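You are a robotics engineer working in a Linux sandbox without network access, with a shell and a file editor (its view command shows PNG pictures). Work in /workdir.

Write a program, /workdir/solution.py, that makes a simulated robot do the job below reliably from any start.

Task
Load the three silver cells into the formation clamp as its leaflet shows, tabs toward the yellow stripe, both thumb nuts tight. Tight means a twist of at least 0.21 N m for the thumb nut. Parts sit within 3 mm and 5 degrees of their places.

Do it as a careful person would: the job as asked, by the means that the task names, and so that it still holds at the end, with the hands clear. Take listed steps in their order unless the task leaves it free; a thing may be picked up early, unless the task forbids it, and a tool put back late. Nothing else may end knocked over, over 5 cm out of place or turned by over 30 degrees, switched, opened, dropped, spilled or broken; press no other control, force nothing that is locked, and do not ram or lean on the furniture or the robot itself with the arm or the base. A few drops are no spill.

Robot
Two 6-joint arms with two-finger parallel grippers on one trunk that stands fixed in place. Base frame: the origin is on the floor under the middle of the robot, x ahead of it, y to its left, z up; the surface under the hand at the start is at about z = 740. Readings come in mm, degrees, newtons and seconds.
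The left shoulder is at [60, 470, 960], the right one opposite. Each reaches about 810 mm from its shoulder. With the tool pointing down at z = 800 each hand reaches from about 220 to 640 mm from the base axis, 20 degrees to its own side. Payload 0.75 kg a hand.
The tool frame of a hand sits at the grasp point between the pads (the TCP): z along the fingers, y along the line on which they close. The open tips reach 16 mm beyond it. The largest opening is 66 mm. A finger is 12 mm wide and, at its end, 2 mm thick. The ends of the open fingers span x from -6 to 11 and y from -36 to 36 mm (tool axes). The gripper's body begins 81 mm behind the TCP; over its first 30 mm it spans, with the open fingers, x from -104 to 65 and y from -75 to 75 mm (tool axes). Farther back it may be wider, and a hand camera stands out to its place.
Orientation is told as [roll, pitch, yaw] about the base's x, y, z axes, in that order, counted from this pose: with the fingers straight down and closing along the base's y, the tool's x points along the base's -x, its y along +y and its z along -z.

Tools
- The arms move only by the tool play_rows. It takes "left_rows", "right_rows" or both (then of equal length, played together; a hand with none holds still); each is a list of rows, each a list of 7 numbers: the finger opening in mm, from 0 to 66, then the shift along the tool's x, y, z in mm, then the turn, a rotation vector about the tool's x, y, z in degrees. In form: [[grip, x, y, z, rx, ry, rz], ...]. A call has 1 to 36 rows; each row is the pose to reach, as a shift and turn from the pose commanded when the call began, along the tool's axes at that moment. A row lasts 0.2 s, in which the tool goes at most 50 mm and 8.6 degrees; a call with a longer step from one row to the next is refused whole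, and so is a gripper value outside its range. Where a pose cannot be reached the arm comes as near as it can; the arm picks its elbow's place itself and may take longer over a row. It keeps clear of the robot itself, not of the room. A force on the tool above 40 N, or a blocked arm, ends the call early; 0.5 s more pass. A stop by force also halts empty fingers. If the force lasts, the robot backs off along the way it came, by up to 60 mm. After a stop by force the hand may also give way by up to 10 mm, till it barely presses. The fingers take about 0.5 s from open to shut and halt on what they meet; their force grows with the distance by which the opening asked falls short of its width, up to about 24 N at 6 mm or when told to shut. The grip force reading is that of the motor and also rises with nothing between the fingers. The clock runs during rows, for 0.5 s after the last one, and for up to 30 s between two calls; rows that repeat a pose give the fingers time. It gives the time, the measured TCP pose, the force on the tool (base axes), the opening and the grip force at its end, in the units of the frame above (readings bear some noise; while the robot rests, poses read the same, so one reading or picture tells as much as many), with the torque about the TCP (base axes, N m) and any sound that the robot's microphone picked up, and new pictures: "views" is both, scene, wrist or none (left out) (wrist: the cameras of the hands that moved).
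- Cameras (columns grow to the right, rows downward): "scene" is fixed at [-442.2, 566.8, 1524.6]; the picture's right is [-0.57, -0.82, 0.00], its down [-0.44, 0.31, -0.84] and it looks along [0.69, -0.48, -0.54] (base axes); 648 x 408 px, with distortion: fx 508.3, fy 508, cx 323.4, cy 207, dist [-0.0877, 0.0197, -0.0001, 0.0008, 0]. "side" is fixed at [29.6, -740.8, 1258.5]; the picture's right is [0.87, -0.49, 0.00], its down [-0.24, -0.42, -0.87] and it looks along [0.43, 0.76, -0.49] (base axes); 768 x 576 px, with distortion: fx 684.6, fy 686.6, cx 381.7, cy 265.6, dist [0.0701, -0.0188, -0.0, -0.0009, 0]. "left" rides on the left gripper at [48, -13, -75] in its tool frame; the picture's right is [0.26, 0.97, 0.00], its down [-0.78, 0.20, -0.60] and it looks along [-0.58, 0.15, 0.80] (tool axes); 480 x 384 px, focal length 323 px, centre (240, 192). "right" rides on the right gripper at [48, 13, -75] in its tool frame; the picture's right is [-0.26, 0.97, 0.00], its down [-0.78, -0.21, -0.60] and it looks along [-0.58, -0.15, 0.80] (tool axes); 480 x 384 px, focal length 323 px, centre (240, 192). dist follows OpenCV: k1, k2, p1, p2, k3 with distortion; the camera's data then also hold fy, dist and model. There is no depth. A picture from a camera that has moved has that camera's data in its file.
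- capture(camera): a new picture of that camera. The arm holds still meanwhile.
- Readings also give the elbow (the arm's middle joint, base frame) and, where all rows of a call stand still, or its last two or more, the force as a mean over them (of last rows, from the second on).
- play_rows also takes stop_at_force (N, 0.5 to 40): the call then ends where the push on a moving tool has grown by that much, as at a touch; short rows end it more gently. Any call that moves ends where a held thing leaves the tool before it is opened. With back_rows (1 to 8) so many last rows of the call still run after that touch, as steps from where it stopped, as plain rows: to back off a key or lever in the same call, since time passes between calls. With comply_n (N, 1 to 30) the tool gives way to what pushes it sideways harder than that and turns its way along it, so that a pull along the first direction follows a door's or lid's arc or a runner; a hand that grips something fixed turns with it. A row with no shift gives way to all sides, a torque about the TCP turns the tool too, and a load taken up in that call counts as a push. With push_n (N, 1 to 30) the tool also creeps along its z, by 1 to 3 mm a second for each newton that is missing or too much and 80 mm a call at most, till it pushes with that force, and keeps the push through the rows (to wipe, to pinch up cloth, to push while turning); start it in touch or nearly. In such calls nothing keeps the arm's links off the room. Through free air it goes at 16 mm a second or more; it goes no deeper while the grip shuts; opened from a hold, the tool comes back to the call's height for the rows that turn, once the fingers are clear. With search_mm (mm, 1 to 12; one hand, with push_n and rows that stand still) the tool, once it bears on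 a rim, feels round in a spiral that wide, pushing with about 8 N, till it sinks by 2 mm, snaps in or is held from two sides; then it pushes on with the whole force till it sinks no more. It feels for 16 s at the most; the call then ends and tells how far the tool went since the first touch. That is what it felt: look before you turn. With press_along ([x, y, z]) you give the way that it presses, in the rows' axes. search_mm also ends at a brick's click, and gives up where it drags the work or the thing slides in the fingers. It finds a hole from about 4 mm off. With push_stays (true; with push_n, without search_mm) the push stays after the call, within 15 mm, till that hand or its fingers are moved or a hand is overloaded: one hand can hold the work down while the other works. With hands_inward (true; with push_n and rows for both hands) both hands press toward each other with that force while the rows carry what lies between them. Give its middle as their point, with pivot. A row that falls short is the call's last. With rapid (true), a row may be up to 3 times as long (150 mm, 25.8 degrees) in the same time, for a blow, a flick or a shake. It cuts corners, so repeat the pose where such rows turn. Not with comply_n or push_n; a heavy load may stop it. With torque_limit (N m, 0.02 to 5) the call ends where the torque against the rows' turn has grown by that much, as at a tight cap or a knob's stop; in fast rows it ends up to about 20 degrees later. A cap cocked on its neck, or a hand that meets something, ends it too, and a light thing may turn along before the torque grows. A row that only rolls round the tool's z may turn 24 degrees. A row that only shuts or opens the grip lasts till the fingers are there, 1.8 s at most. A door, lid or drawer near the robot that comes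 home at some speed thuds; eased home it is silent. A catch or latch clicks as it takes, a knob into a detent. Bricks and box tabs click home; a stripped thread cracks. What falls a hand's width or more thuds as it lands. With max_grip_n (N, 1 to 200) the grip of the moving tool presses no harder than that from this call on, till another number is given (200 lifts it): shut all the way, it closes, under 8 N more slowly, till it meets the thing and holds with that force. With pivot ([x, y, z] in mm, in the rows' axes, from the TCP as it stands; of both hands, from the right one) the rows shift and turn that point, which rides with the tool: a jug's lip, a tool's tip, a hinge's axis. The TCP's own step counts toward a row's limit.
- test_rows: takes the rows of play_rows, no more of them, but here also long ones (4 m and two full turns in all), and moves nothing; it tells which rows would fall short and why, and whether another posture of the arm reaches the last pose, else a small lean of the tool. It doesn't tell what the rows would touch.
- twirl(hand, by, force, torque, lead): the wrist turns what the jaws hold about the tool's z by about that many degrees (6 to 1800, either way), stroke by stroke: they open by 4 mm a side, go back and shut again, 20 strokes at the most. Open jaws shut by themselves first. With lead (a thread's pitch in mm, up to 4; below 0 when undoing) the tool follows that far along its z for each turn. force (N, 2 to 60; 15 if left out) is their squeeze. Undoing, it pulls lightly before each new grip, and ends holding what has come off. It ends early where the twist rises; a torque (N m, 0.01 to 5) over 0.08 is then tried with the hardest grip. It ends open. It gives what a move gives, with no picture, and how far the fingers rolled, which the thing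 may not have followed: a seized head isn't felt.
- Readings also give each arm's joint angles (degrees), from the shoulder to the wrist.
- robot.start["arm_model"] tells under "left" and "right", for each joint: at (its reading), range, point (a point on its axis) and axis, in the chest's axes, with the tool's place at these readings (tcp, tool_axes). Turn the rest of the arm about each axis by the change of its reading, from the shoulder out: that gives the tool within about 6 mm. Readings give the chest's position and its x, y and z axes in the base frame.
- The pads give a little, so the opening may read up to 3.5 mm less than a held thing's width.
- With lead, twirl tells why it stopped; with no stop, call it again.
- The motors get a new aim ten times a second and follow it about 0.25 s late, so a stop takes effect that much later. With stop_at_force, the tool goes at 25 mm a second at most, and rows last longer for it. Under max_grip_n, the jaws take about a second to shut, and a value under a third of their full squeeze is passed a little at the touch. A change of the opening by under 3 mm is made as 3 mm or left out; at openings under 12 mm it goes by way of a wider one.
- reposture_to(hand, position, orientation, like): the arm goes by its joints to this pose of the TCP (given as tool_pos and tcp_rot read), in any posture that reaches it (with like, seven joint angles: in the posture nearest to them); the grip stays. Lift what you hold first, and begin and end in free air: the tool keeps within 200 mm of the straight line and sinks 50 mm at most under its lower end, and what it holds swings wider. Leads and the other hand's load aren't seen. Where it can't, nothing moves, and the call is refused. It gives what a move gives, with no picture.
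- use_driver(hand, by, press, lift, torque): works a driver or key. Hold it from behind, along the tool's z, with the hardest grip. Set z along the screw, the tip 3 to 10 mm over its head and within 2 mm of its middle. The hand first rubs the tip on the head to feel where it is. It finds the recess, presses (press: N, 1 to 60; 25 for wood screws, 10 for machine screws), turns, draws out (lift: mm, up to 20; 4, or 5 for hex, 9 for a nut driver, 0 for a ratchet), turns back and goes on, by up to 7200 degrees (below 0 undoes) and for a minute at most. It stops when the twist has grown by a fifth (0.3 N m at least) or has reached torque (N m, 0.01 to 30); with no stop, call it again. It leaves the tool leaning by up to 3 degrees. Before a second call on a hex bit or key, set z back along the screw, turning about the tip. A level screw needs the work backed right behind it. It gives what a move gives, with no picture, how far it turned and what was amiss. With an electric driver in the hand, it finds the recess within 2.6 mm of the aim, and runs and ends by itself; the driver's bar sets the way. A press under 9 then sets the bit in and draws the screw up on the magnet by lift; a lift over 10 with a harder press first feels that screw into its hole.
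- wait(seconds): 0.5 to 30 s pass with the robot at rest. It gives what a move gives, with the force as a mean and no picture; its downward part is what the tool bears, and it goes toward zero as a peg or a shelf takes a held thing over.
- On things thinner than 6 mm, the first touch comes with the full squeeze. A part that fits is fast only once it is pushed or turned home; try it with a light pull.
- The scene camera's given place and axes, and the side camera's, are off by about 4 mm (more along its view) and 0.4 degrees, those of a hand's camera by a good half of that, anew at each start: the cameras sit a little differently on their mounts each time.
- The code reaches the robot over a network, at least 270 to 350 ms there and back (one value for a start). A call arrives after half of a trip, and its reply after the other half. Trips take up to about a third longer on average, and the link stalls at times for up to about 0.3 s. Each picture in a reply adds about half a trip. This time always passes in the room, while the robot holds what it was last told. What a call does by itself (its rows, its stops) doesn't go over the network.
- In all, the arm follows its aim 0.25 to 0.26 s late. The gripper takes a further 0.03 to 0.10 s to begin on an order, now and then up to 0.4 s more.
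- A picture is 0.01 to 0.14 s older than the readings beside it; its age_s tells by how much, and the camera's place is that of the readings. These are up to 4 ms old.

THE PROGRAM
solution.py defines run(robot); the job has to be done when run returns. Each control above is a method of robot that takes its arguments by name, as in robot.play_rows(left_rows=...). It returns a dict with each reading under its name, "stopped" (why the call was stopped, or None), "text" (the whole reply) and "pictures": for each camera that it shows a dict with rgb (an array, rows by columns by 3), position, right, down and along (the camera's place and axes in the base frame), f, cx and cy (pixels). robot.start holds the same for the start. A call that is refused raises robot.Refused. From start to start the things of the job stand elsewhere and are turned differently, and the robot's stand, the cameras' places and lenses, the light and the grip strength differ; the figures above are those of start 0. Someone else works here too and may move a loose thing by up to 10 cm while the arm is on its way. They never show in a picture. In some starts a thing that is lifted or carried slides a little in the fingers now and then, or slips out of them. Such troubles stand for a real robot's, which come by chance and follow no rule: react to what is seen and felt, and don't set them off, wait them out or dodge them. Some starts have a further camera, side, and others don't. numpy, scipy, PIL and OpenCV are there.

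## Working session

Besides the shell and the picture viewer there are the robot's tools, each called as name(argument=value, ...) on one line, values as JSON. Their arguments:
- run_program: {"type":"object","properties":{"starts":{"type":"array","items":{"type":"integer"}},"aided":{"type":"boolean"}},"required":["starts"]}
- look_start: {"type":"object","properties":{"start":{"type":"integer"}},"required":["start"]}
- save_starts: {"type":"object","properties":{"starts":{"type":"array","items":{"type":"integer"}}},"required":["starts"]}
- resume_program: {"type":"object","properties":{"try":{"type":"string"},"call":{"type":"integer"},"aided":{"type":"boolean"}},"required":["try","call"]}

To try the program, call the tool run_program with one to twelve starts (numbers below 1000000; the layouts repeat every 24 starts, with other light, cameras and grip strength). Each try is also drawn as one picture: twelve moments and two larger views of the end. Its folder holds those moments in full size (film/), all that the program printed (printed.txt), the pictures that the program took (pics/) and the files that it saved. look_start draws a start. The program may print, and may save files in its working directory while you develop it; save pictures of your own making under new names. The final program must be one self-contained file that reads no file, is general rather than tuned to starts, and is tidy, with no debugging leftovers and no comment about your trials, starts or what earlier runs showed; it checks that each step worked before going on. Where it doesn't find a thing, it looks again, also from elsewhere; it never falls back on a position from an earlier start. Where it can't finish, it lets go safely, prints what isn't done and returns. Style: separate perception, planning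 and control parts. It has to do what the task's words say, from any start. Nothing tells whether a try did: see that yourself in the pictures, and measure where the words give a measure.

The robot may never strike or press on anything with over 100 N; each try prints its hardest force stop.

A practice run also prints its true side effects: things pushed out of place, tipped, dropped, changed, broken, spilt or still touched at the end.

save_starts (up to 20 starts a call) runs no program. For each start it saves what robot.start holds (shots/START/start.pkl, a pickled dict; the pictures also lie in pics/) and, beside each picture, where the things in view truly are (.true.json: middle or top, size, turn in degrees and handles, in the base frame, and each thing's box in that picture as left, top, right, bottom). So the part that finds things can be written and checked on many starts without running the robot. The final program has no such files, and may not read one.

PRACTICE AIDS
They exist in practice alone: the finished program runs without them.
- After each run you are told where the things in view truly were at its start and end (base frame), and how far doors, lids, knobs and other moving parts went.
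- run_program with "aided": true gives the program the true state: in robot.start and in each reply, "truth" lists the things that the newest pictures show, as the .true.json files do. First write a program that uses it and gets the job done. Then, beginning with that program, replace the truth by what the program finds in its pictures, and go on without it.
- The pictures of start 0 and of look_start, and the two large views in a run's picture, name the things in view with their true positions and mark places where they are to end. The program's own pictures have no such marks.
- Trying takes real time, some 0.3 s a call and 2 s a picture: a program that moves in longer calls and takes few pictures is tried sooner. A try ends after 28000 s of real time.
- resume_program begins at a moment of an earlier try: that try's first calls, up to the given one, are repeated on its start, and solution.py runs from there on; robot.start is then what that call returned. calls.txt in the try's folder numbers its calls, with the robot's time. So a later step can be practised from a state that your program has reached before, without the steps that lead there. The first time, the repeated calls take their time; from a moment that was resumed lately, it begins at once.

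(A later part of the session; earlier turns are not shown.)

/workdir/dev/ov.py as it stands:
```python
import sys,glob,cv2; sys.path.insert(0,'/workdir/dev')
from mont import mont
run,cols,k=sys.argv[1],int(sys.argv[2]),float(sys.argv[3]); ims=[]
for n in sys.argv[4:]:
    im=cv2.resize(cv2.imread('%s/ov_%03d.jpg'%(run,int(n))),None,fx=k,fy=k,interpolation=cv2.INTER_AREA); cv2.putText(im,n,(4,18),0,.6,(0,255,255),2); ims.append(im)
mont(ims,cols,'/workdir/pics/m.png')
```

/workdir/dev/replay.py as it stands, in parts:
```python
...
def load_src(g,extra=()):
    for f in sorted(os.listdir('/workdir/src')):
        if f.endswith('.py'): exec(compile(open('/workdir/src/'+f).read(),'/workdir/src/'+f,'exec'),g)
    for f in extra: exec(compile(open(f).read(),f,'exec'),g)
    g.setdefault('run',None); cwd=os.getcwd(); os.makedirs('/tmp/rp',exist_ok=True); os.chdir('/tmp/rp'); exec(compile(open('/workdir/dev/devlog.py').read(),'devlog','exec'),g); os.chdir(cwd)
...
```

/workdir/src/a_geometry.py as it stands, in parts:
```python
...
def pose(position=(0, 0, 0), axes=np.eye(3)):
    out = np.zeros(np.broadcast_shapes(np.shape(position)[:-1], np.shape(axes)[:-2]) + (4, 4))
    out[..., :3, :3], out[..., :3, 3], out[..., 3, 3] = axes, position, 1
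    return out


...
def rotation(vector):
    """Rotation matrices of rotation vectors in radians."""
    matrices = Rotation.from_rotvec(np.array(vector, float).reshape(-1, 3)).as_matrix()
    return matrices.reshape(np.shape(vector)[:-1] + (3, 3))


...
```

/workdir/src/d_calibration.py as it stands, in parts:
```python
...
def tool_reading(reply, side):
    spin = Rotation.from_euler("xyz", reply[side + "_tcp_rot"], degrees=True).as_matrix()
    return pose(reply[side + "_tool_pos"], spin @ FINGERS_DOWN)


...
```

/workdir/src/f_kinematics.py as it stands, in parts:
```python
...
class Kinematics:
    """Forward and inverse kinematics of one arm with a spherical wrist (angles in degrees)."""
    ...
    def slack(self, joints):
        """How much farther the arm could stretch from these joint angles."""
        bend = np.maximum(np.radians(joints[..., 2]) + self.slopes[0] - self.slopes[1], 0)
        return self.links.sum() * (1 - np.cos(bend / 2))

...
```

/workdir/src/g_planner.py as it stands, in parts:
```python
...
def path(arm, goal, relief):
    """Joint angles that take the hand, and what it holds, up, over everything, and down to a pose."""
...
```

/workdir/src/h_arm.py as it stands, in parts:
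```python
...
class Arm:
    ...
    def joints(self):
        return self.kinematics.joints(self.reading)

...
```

```bash
cd /workdir; tail -n +12 runs/014_start11/log.txt | cut -c1-330; cut -c1-230 runs/014_start11/fine.txt; echo; cut -c1-200 runs/014_start12/log.txt | head -12; ls runs/014_start11/ov* | wc -l; python3 dev/ov.py runs/014_start11 4 0.5 12 13 14 15 16 17 18
```

```text
[26/11] discover 10.0s carrier(-116.7 215.6 -0.5 y-0.0 t0.2) 524/607 carrier(-8.2 215.9 -0.3 y-0.1 t0.4) 618/705 carrier(100.3 215.7 -0.0 y0.0 t0.5) 599/699 cell(-120.8 -175.3 6.1 y0.1 t0.3) 648/680 cell(-12.2 -175.5 6.4 y-0.1 t0.4) 583/715 cell(96.4 -175.3 6.7 y-0.1 t0.6) 488/525 plate(112.6 0.1 -0.1 y-0.0 t0.7) 583/682 bar(-14
[26/11] discover 0.0s 
[26/11] CKPT 26 ('carrier', 0, 14)
[26/11] plan === carrier left grip(-37, 30, 4.5) lean 20 skew 0 cost 5.5 final True (100.3 215.7 -0.0 y0.0 t0.5) -> (0.2 0.4 14.0 y-0.0 t0.0) (0 calls)
[28/12] look l (64 248 43) corr 0.3 -0.9 -0.9 car 104/109 car 118/119 | 
[30/13] look l (65 248 14) corr -0.2 0.2 -0.1 car 44/53 car 76/78 | 
[31/13] align True [-0.5, 1.1, -1.5] [0.5, -0.0, -0.0] (1 calls)
[35/13] sink [0.2, -1.0, 0.9] [0.3, -0.3, -0.1] z=2.1 F=[-10.7, 5.0, 12.8] (3 calls)
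[37/13] set_grip (0, 200) -> 53.5 f=22.4 (1 calls)
[39/14]   held 62/64 change [1.5, -0.1, -0.0] [0.5, 0.6, 0.1] open 53.5
[39/14] look l (62 248 21) corr 0.2 -0.1 0.4 car 54/60 car 62/64 | car(98.2 218.3 18.0 y0.3 t1.2)
[41/15]   held 62/62 change [0.1, -0.1, -0.2] [-0.4, 1.2, -0.4] open 53.5
[41/15] look l (-38 32 114) corr -0.1 -0.7 -1.1 boa 35/35 bas 21/21 car 25/25 car 62/62 cel 26/26 bar 80/95 | car(-1.8 2.3 112.0 y0.3 t0.6)
[43/16]   held 62/62 change [0.3, -0.0, -0.4] [0.1, 0.6, 0.1] open 53.5
[43/16] look l (-36 32 106) corr -0.1 -0.0 -0.1 boa 34/34 bas 21/21 car 22/24 car 62/62 cel 23/23 bar 78/94 | car(0.1 1.7 103.2 y0.3 t0.6)
[47/16] align True [-0.2, 1.1, 1.3] [0.8, 0.7, 0.2] (4 calls)
[48/17]   held 62/62 change [0.1, -0.0, -0.2] [0.1, 0.4, -0.0] open 53.5
[48/17] look l (-36 31 113) corr 0.0 0.0 -0.1 boa 35/35 bas 20/20 car 20/21 car 62/62 cel 25/25 bar 79/95 | car(0.1 1.3 110.4 y0.3 t0.9)
[49/17] align True [0.1, 0.9, 2.1] [0.8, 0.2, 0.2] (1 calls)
[63/17] sink [1.5, -2.1, 12.0] [-0.5, -0.0, 0.0] z=104.0 F=[-5.7, 8.0, -0.7] (14 calls)
[64/18]   held 63/63 change [0.4, 0.0, -1.0] [-0.1, 1.6, -0.0] open 53.5
[64/18] look l (-34 28 106) corr -0.0 0.0 -0.1 boa 35/35 bas 21/21 car 63/63 cel 27/27 bar 80/96 | car(1.8 -1.9 105.0 y0.1 t1.7)
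[64/18] Traceback (most recent call last):
  File "solution.py", line 1905, in run
    try: _run(r)
         ~~~~^^^
  File "solution.py", line 1814, in run
    for step in STEPS[:4]: w.do_step(*step)
                           ~~~~~~~~~^^^^^^^
  File "solution.py", line 1898, in _step
    def _step(self,*a): ckpt(self,a); return _ds(self,*a)
                                             ~~~^^^^^^^^^
  File "solution.py", line 1803, in do_step
    return self.seat(move, place) if kind == "cell" else self.thread(move, place)
                                                         ~~~~~~~~~~~^^^^^^^^^^^^^
  File "solution.py", line 1743, in thread
    raise Setback(f"the {part.kind} did not go onto the posts")
<run_path>.Setback: the carrier did not go onto the posts

[31] trim [-0.3, -2.0, 0.9] [-0.4, 0.0, -0.2] got [-0.9, -1.4, -0.5] [0.1, 0.0, -0.3] at (63.8 246.7 13.6 y179.5 t160.1) lead [0.37, -0.62, -0.73, 0.48, 0.08, -0.66] [-1.4, 1.5, 3.8]
[33] trim [0.9, 1.1, -3.0] [0.1, -0.2, 0.2] got [0.3, -0.2, -1.4] [0.0, -0.1, 0.1] at (63.5 244.0 2.2 y176.0 t160.2) lead [-0.03, -0.32, -0.68, -0.79, -0.26, 0.68] [-5.3, 1.7, 6.0]
[34] trim [0.6, 1.2, -1.8] [0.1, -0.1, 0.1] got [0.9, 0.6, -0.1] [0.3, -0.4, -0.0] at (64.4 244.7 2.1 y177.8 t159.8) lead [-0.11, -0.13, -0.74, -0.57, -0.25, 0.56] [-8.1, 2.9, 9.7]
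[35] trim [-0.1, 0.6, -1.6] [-0.2, 0.3, 0.1] got [0.1, -0.1, -0.1] [0.1, -0.0, 0.0] at (64.5 244.6 2.1 y178.4 t159.8) lead [-0.15, 0.01, -0.66, -0.69, -0.4, 0.7] [-10.7, 5.0, 12.8]
[44] trim [0.1, -1.4, 5.3] [-0.6, 0.0, -0.3] got [1.4, -1.8, 4.6] [-0.1, -0.1, 0.0] at (1.5 -0.1 107.8 y0.3 t0.5) lead [-0.2, -1.54, -0.09, 0.03, -0.4, -0.57] [-3.5, 3.8, -0.1]
[45] trim [-1.0, 0.2, 0.9] [-0.5, 0.1, -0.3] got [-0.3, -0.5, -0.6] [-0.1, 0.3, -0.5] at (1.3 -0.6 107.2 y-0.2 t0.5) lead [-0.1, -1.54, -0.63, -0.13, 0.23, -0.31] [5.1, -8.4, 0.4]
[46] trim [-0.8, 0.7, 1.4] [-0.4, -0.2, 0.2] got [-1.8, 2.2, -1.3] [0.5, 0.5, 0.3] at (-0.5 1.6 105.9 y0.0 t1.1) lead [-0.07, -1.52, -1.13, -0.22, 0.23, 0.04] [-3.2, 3.6, -3.9]
[47] trim [0.6, -1.2, 2.7] [-0.9, -0.7, -0.0] got [0.5, -0.3, 4.4] [-0.1, -0.0, 0.2] at (-0.0 1.2 110.3 y0.2 t1.0) lead [-0.02, -1.5, -0.76, -0.37, -0.39, 0.07] [-8.1, 10.9, -3.2]
[49] trim [0.1, -0.8, -1.1] [-0.9, -0.3, -0.3] got [0.3, -0.3, 0.6] [-0.1, -0.1, -0.0] at (0.4 1.0 111.1 y0.3 t0.8) lead [-0.05, -1.44, -0.43, -0.21, -0.75, -0.29] [-6.2, 8.2, -1.6]
[50] trim [-0.1, -0.9, -4.0] [-0.8, -0.2, -0.2] got [1.5, -2.3, -2.8] [-0.7, -0.4, -0.4] at (1.8 -1.2 108.3 y-0.1 t0.2) lead [0.01, -1.44, -0.32, -0.14, -0.27, -0.25] [6.4, -10.8, 0.8]
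[51] trim [-1.4, 1.3, -4.0] [-0.1, 0.2, 0.2] got [-0.4, 0.2, -2.8] [0.0, 0.1, -0.1] at (1.5 -1.0 105.5 y-0.2 t0.1) lead [0.02, -1.46, -0.17, -0.04, -0.06, 0.23] [8.2, -12.1, 0.7]
[52] trim [-0.4, 0.5, -4.0] [-0.1, 0.1, 0.3] got [-0.0, -0.2, -0.8] [-0.1, -0.2, 0.0] at (1.4 -1.2 104.7 y-0.2 t0.3) lead [-0.06, -1.37, 0.17, 0.24, -0.35, 0.39] [-0.6, 2.8, 1.7]
[53] trim [-0.0, -0.2, -1.3] [-0.0, 0.3, 0.2] got [0.5, 0.0, 0.2] [-0.3, 0.1, 0.4] at (1.9 -1.2 104.9 y0.2 t0.4) lead [-0.03, -1.36, 0.45, 0.23, -0.63, 0.28] [4.6, -9.1, 3.7]
[54] trim [0.5, 0.0, 0.2] [0.3, 0.2, -0.2] got [-0.0, -0.1, 0.0] [-0.0, -0.0, 0.0] at (1.9 -1.3 104.9 y0.2 t0.4) lead [-0.03, -1.39, 0.51, 0.06, -0.7, -0.15] [6.9, -12.2, 5.2]
[55] trim [-0.0, -0.1, 0.0] [0.3, 0.2, -0.2] got [-0.2, -0.2, -1.1] [0.0, 0.0, -0.1] at (1.8 -1.5 103.8 y0.1 t0.3) lead [-0.06, -1.42, 0.36, 0.08, -0.51, -0.37] [8.8, -14.3, 5.4]
[56] trim [-0.2, -0.2, -1.1] [0.3, 0.2, -0.1] got [-0.2, -0.1, -0.0] [0.0, 0.0, -0.1] at (1.6 -1.6 103.8 y0.0 t0.3) lead [-0.06, -1.38, 0.49, 0.1, -0.71, -0.31] [-4.5, 3.8, 1.4]
[57] trim [-0.2, -0.1, -0.0] [0.3, 0.2, 0.0] got [0.1, 0.0, 0.1] [-0.1, 0.1, 0.1] at (1.7 -1.5 103.8 y0.1 t0.4) lead [-0.0, -1.38, 0.51, -0.0, -0.7, -0.3] [-2.1, 0.7, 2.9]
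[58] trim [0.1, 0.0, 0.1] [0.4, 0.1, -0.0] got [-0.1, 0.2, -0.0] [0.1, 0.0, -0.1] at (1.6 -1.4 103.8 y0.0 t0.3) lead [-0.0, -1.38, 0.51, -0.05, -0.76, -0.25] [-7.4, 10.6, 0.9]
[59] trim [-0.1, 0.2, -0.0] [0.3, 0.1, 0.0] got [0.4, -0.8, 0.3] [-0.3, -0.1, -0.0] at (2.0 -2.1 104.1 y0.0 t0.6) lead [0.01, -1.29, -0.12, -0.07, -0.26, -0.34] [-2.9, 2.2, 0.6]
[60] trim [0.4, -0.8, 0.3] [-0.1, 0.2, 0.0] got [-0.2, 0.3, -0.0] [0.1, 0.1, 0.0] at (1.8 -1.9 104.1 y0.0 t0.5) lead [0.02, -1.33, 0.02, -0.1, -0.72, 0.08] [-9.4, 13.6, -0.9]
[61] trim [-0.2, 0.3, -0.0] [0.1, 0.1, -0.0] got [-0.1, 0.0, -0.1] [-0.0, 0.1, 0.0] at (1.7 -1.9 104.0 y0.1 t0.5) lead [0.03, -1.37, 0.09, -0.17, -0.7, -0.09] [-10.7, 12.2, -0.2]
[62] trim [-0.1, 0.0, -0.1] [-0.0, 0.0, -0.0] got [0.1, 0.0, -0.0] [0.0, 0.0, 0.0] at (1.8 -1.9 104.0 y0.1 t0.5) lead [0.04, -1.4, 0.14, -0.16, -0.71, -0.09] [-0.2, -0.8, 1.1]
[63] trim [0.1, 0.0, -0.0] [0.0, 0.0, -0.0] got [-0.0, -0.1, 0.0] [-0.0, -0.0, 0.0] at (1.8 -2.0 104.0 y0.1 t0.5) lead [0.03, -1.42, 0.18, -0.17, -0.75, -0.11] [-5.7, 8.0, -0.7]

[4/1] look r (-141 34 319) corr -20.2 52.4 -1.3 boa 44/86 bas 413/541 | bas(1.7 35.4 -0.0 y0.2 t0.0)
[6/2] look r (-72 36 270) corr 13.5 -2.5 0.4 boa 23/78 bas 137/545 | bas(1.7 35.4 -0.0 y0.2 t0.0)
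[8/3] look r (-167 -35 359) corr -11.6 77.0 32.1 boa 75/118 bas 271/447 | bas(2.8 26.9 -0.0 y0.1 t0.0)
[10/4] look r (-112 -329 160) corr -1.2 4.5 -16.2 boa 83/191 bas 20/499 | 
[12/5] look r (-207 -137 171) corr -12.2 -5.4 -1.6 boa 60/140 bas 53/117 | bas(2.7 29.4 -0.0 y-0.1 t0.0)
[14/6] look r (-21 -130 185) corr 0.6 -1.5 2.9 boa 10/79 | 
[16/7] look r (-51 -361 178) corr 0.9 0.4 0.7 boa 2/51 | 
[18/8] look r (-214 -300 207) corr -1.9 0.5 -1.0 boa 13/108 | 
[21/9] look l (-163 182 287) corr -16.1 74.2 -35.3 boa 42/98 bas 267/408 | bas(2.3 22.9 -0.0 y0.5 t0.0)
[23/10] look l (-113 121 257) corr -6.7 56.4 -15.4 boa 48/89 bas 326/462 | bas(1.7 17.1 -0.1 y-0.7 t0.1)
[27/12] Traceback (most recent call last):
  File "solution.py", line 1905, in run
18
```

View /workdir/pics/m.png

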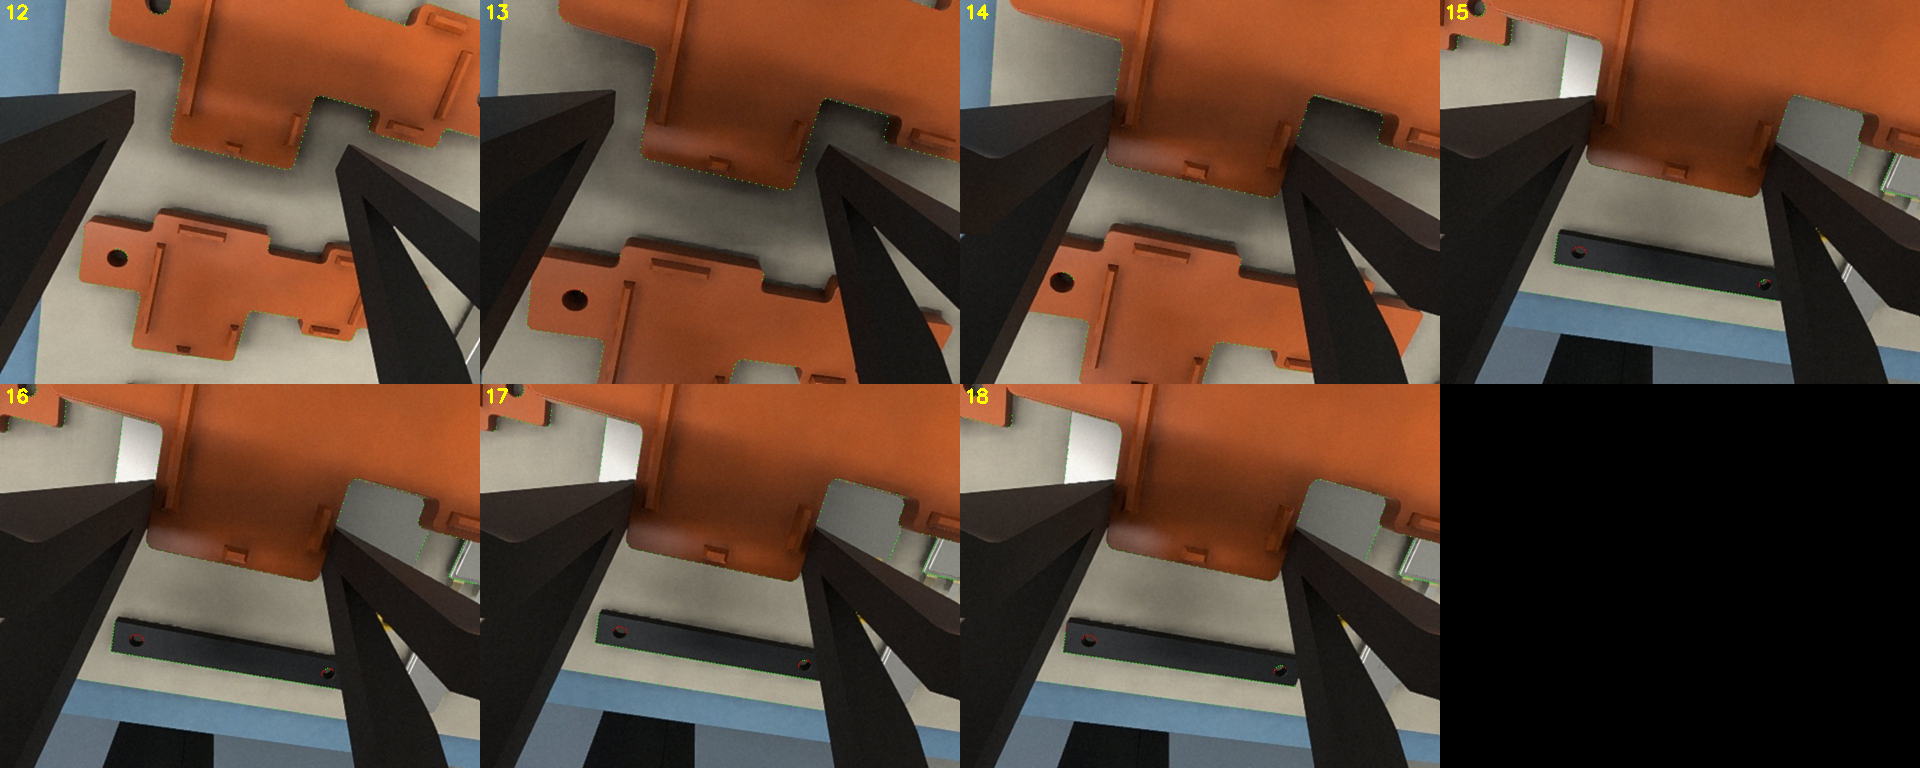

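```bash
cd /workdir && cat > dev/t_lead.py <<'E'
import sys; sys.path.insert(0,'/workdir/dev')
from replay import *; load_src(globals())
np.set_printoptions(precision=2,suppress=True,linewidth=200,floatmode='fixed',sign=' ')
def series(run,side):
    L=pickle.load(open(run+'/calls.pkl','rb')); st=L[0][2]; k=Kinematics(st,side); T=tool_reading(st,side); C=T.copy(); q=k.joints(T); out=[]
    for i,(n,kw,r) in enumerate(L):
        if n!='play_rows' or side+'_rows' not in kw or 'refused' in r: continue
        rows=np.array(kw[side+'_rows']); Cs=[C@pose(x[1:4],rotation(np.radians(x[4:]))) for x in rows]; c0=k.joints(C); C=Cs[-1]; T=tool_reading(r,side); q1=k.joints(T); c=k.joints(C)
        out.append((i,len(rows),q1,c-q1,q1-q,c-c0,c-(k.joints(Cs[-4]) if len(Cs)>3 else c0),C[:3,3]-T[:3,3],r)); q=q1
    return k,out
if __name__=='__main__':
    k,S=series(sys.argv[1],sys.argv[2])
    for i,n,q,lead,dq,dc,dl,e,r in S:
        if int(sys.argv[3])<=i<=int(sys.argv[4]): print(i,n,'q',q[1:3].round(0),'lead',lead[:3],lead[4].round(2),'dq',dq[:3],'dc',dc[:3],'last',dl[1:3],'e',e.round(1),'sl %.0f'%k.slack(q))
E
python3 dev/t_lead.py runs/014_start11 left 16 53; python3 dev/ov.py runs/014_start12 4 0.5 1 2 3 9
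```

```text
16 13 q [ 23.00  52.00] lead [ 0.26  0.13  0.32] -0.74 dq [ 39.34  43.05 -65.26] dc [ 39.44  43.06 -64.49] last [  8.79 -13.26] e [-1.00 -3.10 -2.60] sl 38
18 14 q [   4.00  109.00] lead [-0.01  0.32  0.20] 0.15 dq [-34.03 -18.98  56.34] dc [-34.31 -18.79  56.22] last [ 1.22  5.35] e [-0.70  2.60 -3.00] sl 206
20 16 q [ 33.00  64.00] lead [ 0.54  0.52 -0.94] 0.24 dq [ 36.57  28.90 -44.66] dc [ 37.12  29.10 -45.79] last [  7.82 -13.27] e [-3.30 -4.80  0.20] sl 63
22 17 q [ 45.00  42.00] lead [-0.19 -0.14  0.18] -0.42 dq [-20.35  12.39 -22.05] dc [-21.08  11.73 -20.94] last [ 3.62 -6.81] e [ 2.50  1.40  0.40] sl 22
24 17 q [ -2.00 110.00] lead [ 0.59 -0.58  0.39] 0.16 dq [  2.15 -47.58  68.06] dc [  2.93 -48.02  68.28] last [-6.34  6.92] e [-3.80  0.10  1.40] sl 211
26 8 q [-20.00 118.00] lead [-0.01 -0.30 -0.47] 0.86 dq [-23.66 -17.42   7.96] dc [-24.25 -17.13   7.11] last [-4.89  0.93] e [-0.20  3.20  3.60] sl 244
27 32 q [ 38.00  85.00] lead [ 0.23  0.24 -0.09] -0.68 dq [  9.84  57.89 -33.25] dc [ 10.07  58.43 -32.88] last [ 4.90 -5.11] e [ 1.70 -2.00 -0.80] sl 120
29 4 q [ 41.00  86.00] lead [ 0.20  0.39  0.49] -0.29 dq [ 0.00  2.81  1.52] dc [-0.02  2.96  2.10] last [ 2.29  1.24] e [-2.50  1.70 -5.40] sl 125
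31 2 q [ 41.00  86.00] lead [ 0.09  0.33  0.06] -0.1 dq [ 0.20  0.05  0.01] dc [ 0.08 -0.00 -0.42] last [-0.00 -0.42] e [-0.90  0.50 -3.20] sl 125
32 4 q [ 42.00  86.00] lead [-0.29  0.32  0.06] -0.24 dq [ 0.00  1.19 -0.05] dc [-0.38  1.18 -0.05] last [ 0.84 -0.05] e [ 2.00  4.30 -2.60] sl 125
33 2 q [ 43.00  86.00] lead [-0.33  0.63  0.12] -0.44 dq [ 0.04  0.20 -0.05] dc [-0.00  0.52  0.01] last [ 0.52  0.01] e [ 2.20  5.80 -5.40] sl 125
34 2 q [ 43.00  86.00] lead [-0.41  0.82  0.06] -0.43 dq [ 0.08  0.04  0.07] dc [-0.00  0.23  0.01] last [ 0.23  0.01] e [ 2.00  6.30 -7.00] sl 125
35 2 q [ 43.00  86.00] lead [-0.45  0.96  0.15] -0.58 dq [ 0.04  0.06 -0.10] dc [-0.00  0.20 -0.02] last [ 0.20 -0.02] e [ 1.80  7.00 -8.50] sl 125
36 2 q [ 43.00  86.00] lead [-0.46  0.66  0.11] -0.38 dq [ 0.01 -0.01  0.03] dc [ 0.00 -0.31 -0.00] last [-0.31 -0.00] e [ 1.60  6.00 -6.00] sl 125
37 4 q [ 43.00  86.00] lead [-0.47  0.60  0.15] -0.22 dq [ 0.01  0.06 -0.04] dc [ 0.00  0.00  0.00] last [ 0.00  0.00] e [ 0.90  6.10 -5.90] sl 125
38 4 q [ 40.00  86.00] lead [-0.36 -1.77 -0.18] -0.38 dq [-0.06 -2.31 -0.03] dc [ 0.05 -4.68 -0.36] last [-2.99 -0.40] e [  8.90   0.10  18.40] sl 125
40 14 q [ 49.00  50.00] lead [ 0.14  0.03 -0.45] -0.15 dq [ 24.62   8.28 -35.62] dc [ 25.12  10.08 -35.88] last [  7.77 -14.43] e [ 0.70 -2.50  2.60] sl 35
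42 3 q [ 50.00  49.00] lead [-0.38 -0.52  0.77] -0.76 dq [-0.43  1.60 -1.70] dc [-0.95  1.05 -0.48] last [ 1.05 -0.48] e [ 3.50  2.50  1.60] sl 32
44 2 q [ 51.00  47.00] lead [-0.39 -0.93  1.22] -0.87 dq [ 0.00  0.39 -1.57] dc [-0.01 -0.02 -1.12] last [-0.02 -1.12] e [ 2.60  2.90  3.20] sl 30
45 2 q [ 51.00  47.00] lead [-0.29 -0.94  0.69] -0.25 dq [-0.14  0.00  0.00] dc [-0.04 -0.01 -0.53] last [-0.01 -0.53] e [ 2.30  2.50  6.10] sl 30
46 2 q [ 51.00  47.00] lead [-0.25 -0.93  0.20] -0.25 dq [ 0.00 -0.02  0.06] dc [ 0.04 -0.01 -0.43] last [-0.01 -0.43] e [ 3.40  0.90  8.90] sl 30
47 2 q [ 51.00  46.00] lead [-0.20 -0.91  0.58] -0.87 dq [-0.01 -0.02 -0.78] dc [ 0.04 -0.01 -0.40] last [-0.01 -0.40] e [ 3.60  0.30  7.00] sl 28
49 2 q [ 51.00  46.00] lead [-0.23 -0.84  0.91] -1.23 dq [-0.00 -0.06  0.04] dc [-0.04  0.01  0.36] last [ 0.01  0.36] e [ 3.30  0.30  4.50] sl 28
50 2 q [ 51.00  47.00] lead [-0.17 -0.83  0.98] -0.75 dq [-0.06 -0.00  0.76] dc [ 0.00  0.01  0.84] last [ 0.01  0.84] e [ 1.50  1.50  3.50] sl 30
51 2 q [ 51.00  48.00] lead [-0.16 -0.84  1.13] -0.53 dq [-0.03  0.02  0.47] dc [-0.02  0.01  0.61] last [ 0.01  0.61] e [ 0.40  2.30  2.60] sl 30
52 2 q [ 51.00  48.00] lead [-0.25 -0.74  1.45] -0.81 dq [ 0.06 -0.09  0.41] dc [-0.02  0.01  0.73] last [ 0.01  0.73] e [ 0.00  2.80 -0.40] sl 31
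53 2 q [ 51.00  48.00] lead [-0.21 -0.73  1.72] -1.09 dq [-0.07 -0.01 -0.02] dc [-0.03  0.00  0.25] last [ 0.00  0.25] e [-0.40  2.70 -1.80] sl 31
```

View /workdir/pics/m.png

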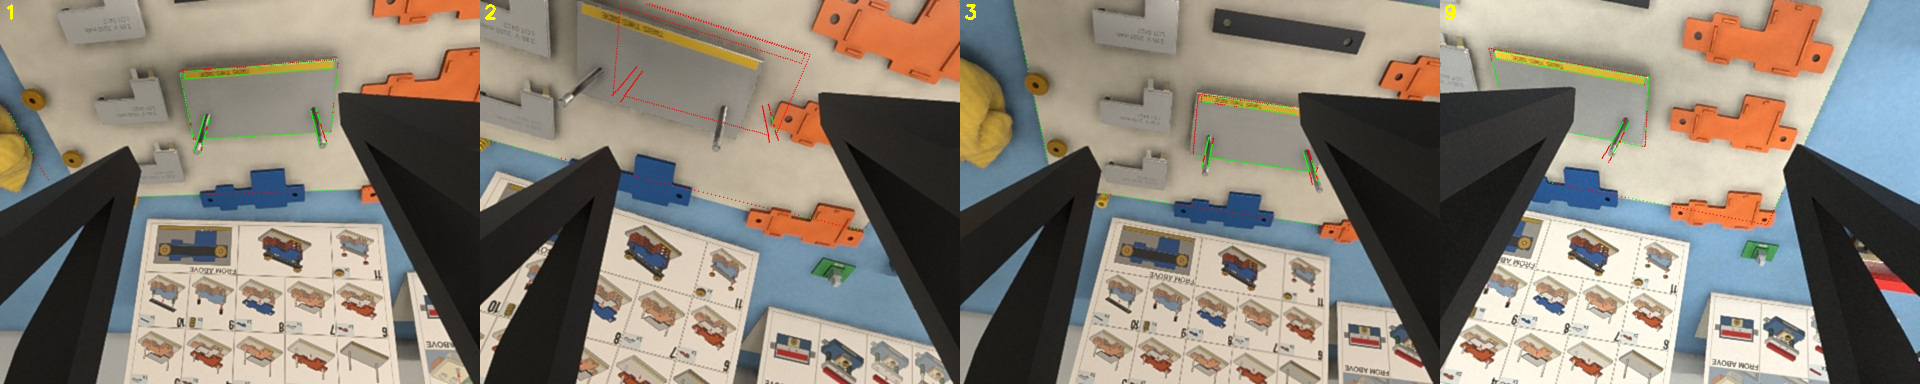

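```bash
cd /workdir && ls . src dev runs | head -100 && wc -l src/*.py dev/*.py && cat build.sh
```

```text
.:
bak
build.sh
dev
dump.py
pics
runs
shots
solution.py
src
start0

dev:
D.pkl
cams11.pkl
devlog.py
edit.py
exp1.py
exp2.py
exp3.py
exp4.py
exp5.py
exp6.py
exp7.py
geo.py
kin0.py
lib0.py
mont.py
ov.py
replay.py
shapes0.py
t1.py
t10.py
t2.py
t3.py
t4.py
t5.py
t6.py
t7.py
t7b.py
t8.py
t9.py
t_kit.py
t_lead.py
t_paint.py
t_plan.py
t_survey.py
t_view.py
trk0.py
u1.py
u2.py

runs:
003_start0
004_start11
005_start11
006_start11
007_start11
008_start11
009_start11
010_start11
011_start11
012_start0
012_start11
013_start0
013_start11
013_start19
013_start22
013_start3
013_start9
014_start11
014_start12

src:
a_geometry.py
b_models.py
c_vision.py
c_xsearch.py
d_calibration.py
e_scene.py
f_kinematics.py
g_planner.py
h_arm.py
i_worker.py
j_skills.py
   105 src/a_geometry.py
   300 src/b_models.py
   273 src/c_vision.py
   130 src/c_xsearch.py
    81 src/d_calibration.py
   109 src/e_scene.py
    72 src/f_kinematics.py
   288 src/g_planner.py
   180 src/h_arm.py
   107 src/i_worker.py
   166 src/j_skills.py
    95 dev/devlog.py
     7 dev/edit.py
    20 dev/exp1.py
    18 dev/exp2.py
    31 dev/exp3.py
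    35 dev/exp4.py
    18 dev/exp5.py
     3 dev/exp6.py
     3 dev/exp7.py
    28 dev/geo.py
    25 dev/kin0.py
    31 dev/lib0.py
    24 dev/mont.py
     6 dev/ov.py
    28 dev/replay.py
    10 dev/shapes0.py
    43 dev/t1.py
    31 dev/t10.py
    16 dev/t2.py
    11 dev/t3.py
    13 dev/t4.py
    32 dev/t5.py
    28 dev/t6.py
    50 dev/t7.py
    29 dev/t7b.py
    14 dev/t8.py
    11 dev/t9.py
    14 dev/t_kit.py
    14 dev/t_lead.py
     6 dev/t_paint.py
    33 dev/t_plan.py
    32 dev/t_survey.py
     4 dev/t_view.py
    13 dev/trk0.py
    14 dev/u1.py
    11 dev/u2.py
  2612 total
#!/bin/bash
# usage: build.sh [dev files...]
cd /workdir; cat src/*.py "$@" > solution.py; python3 -c "
import ast;ast.parse(open('/workdir/solution.py').read())"
```

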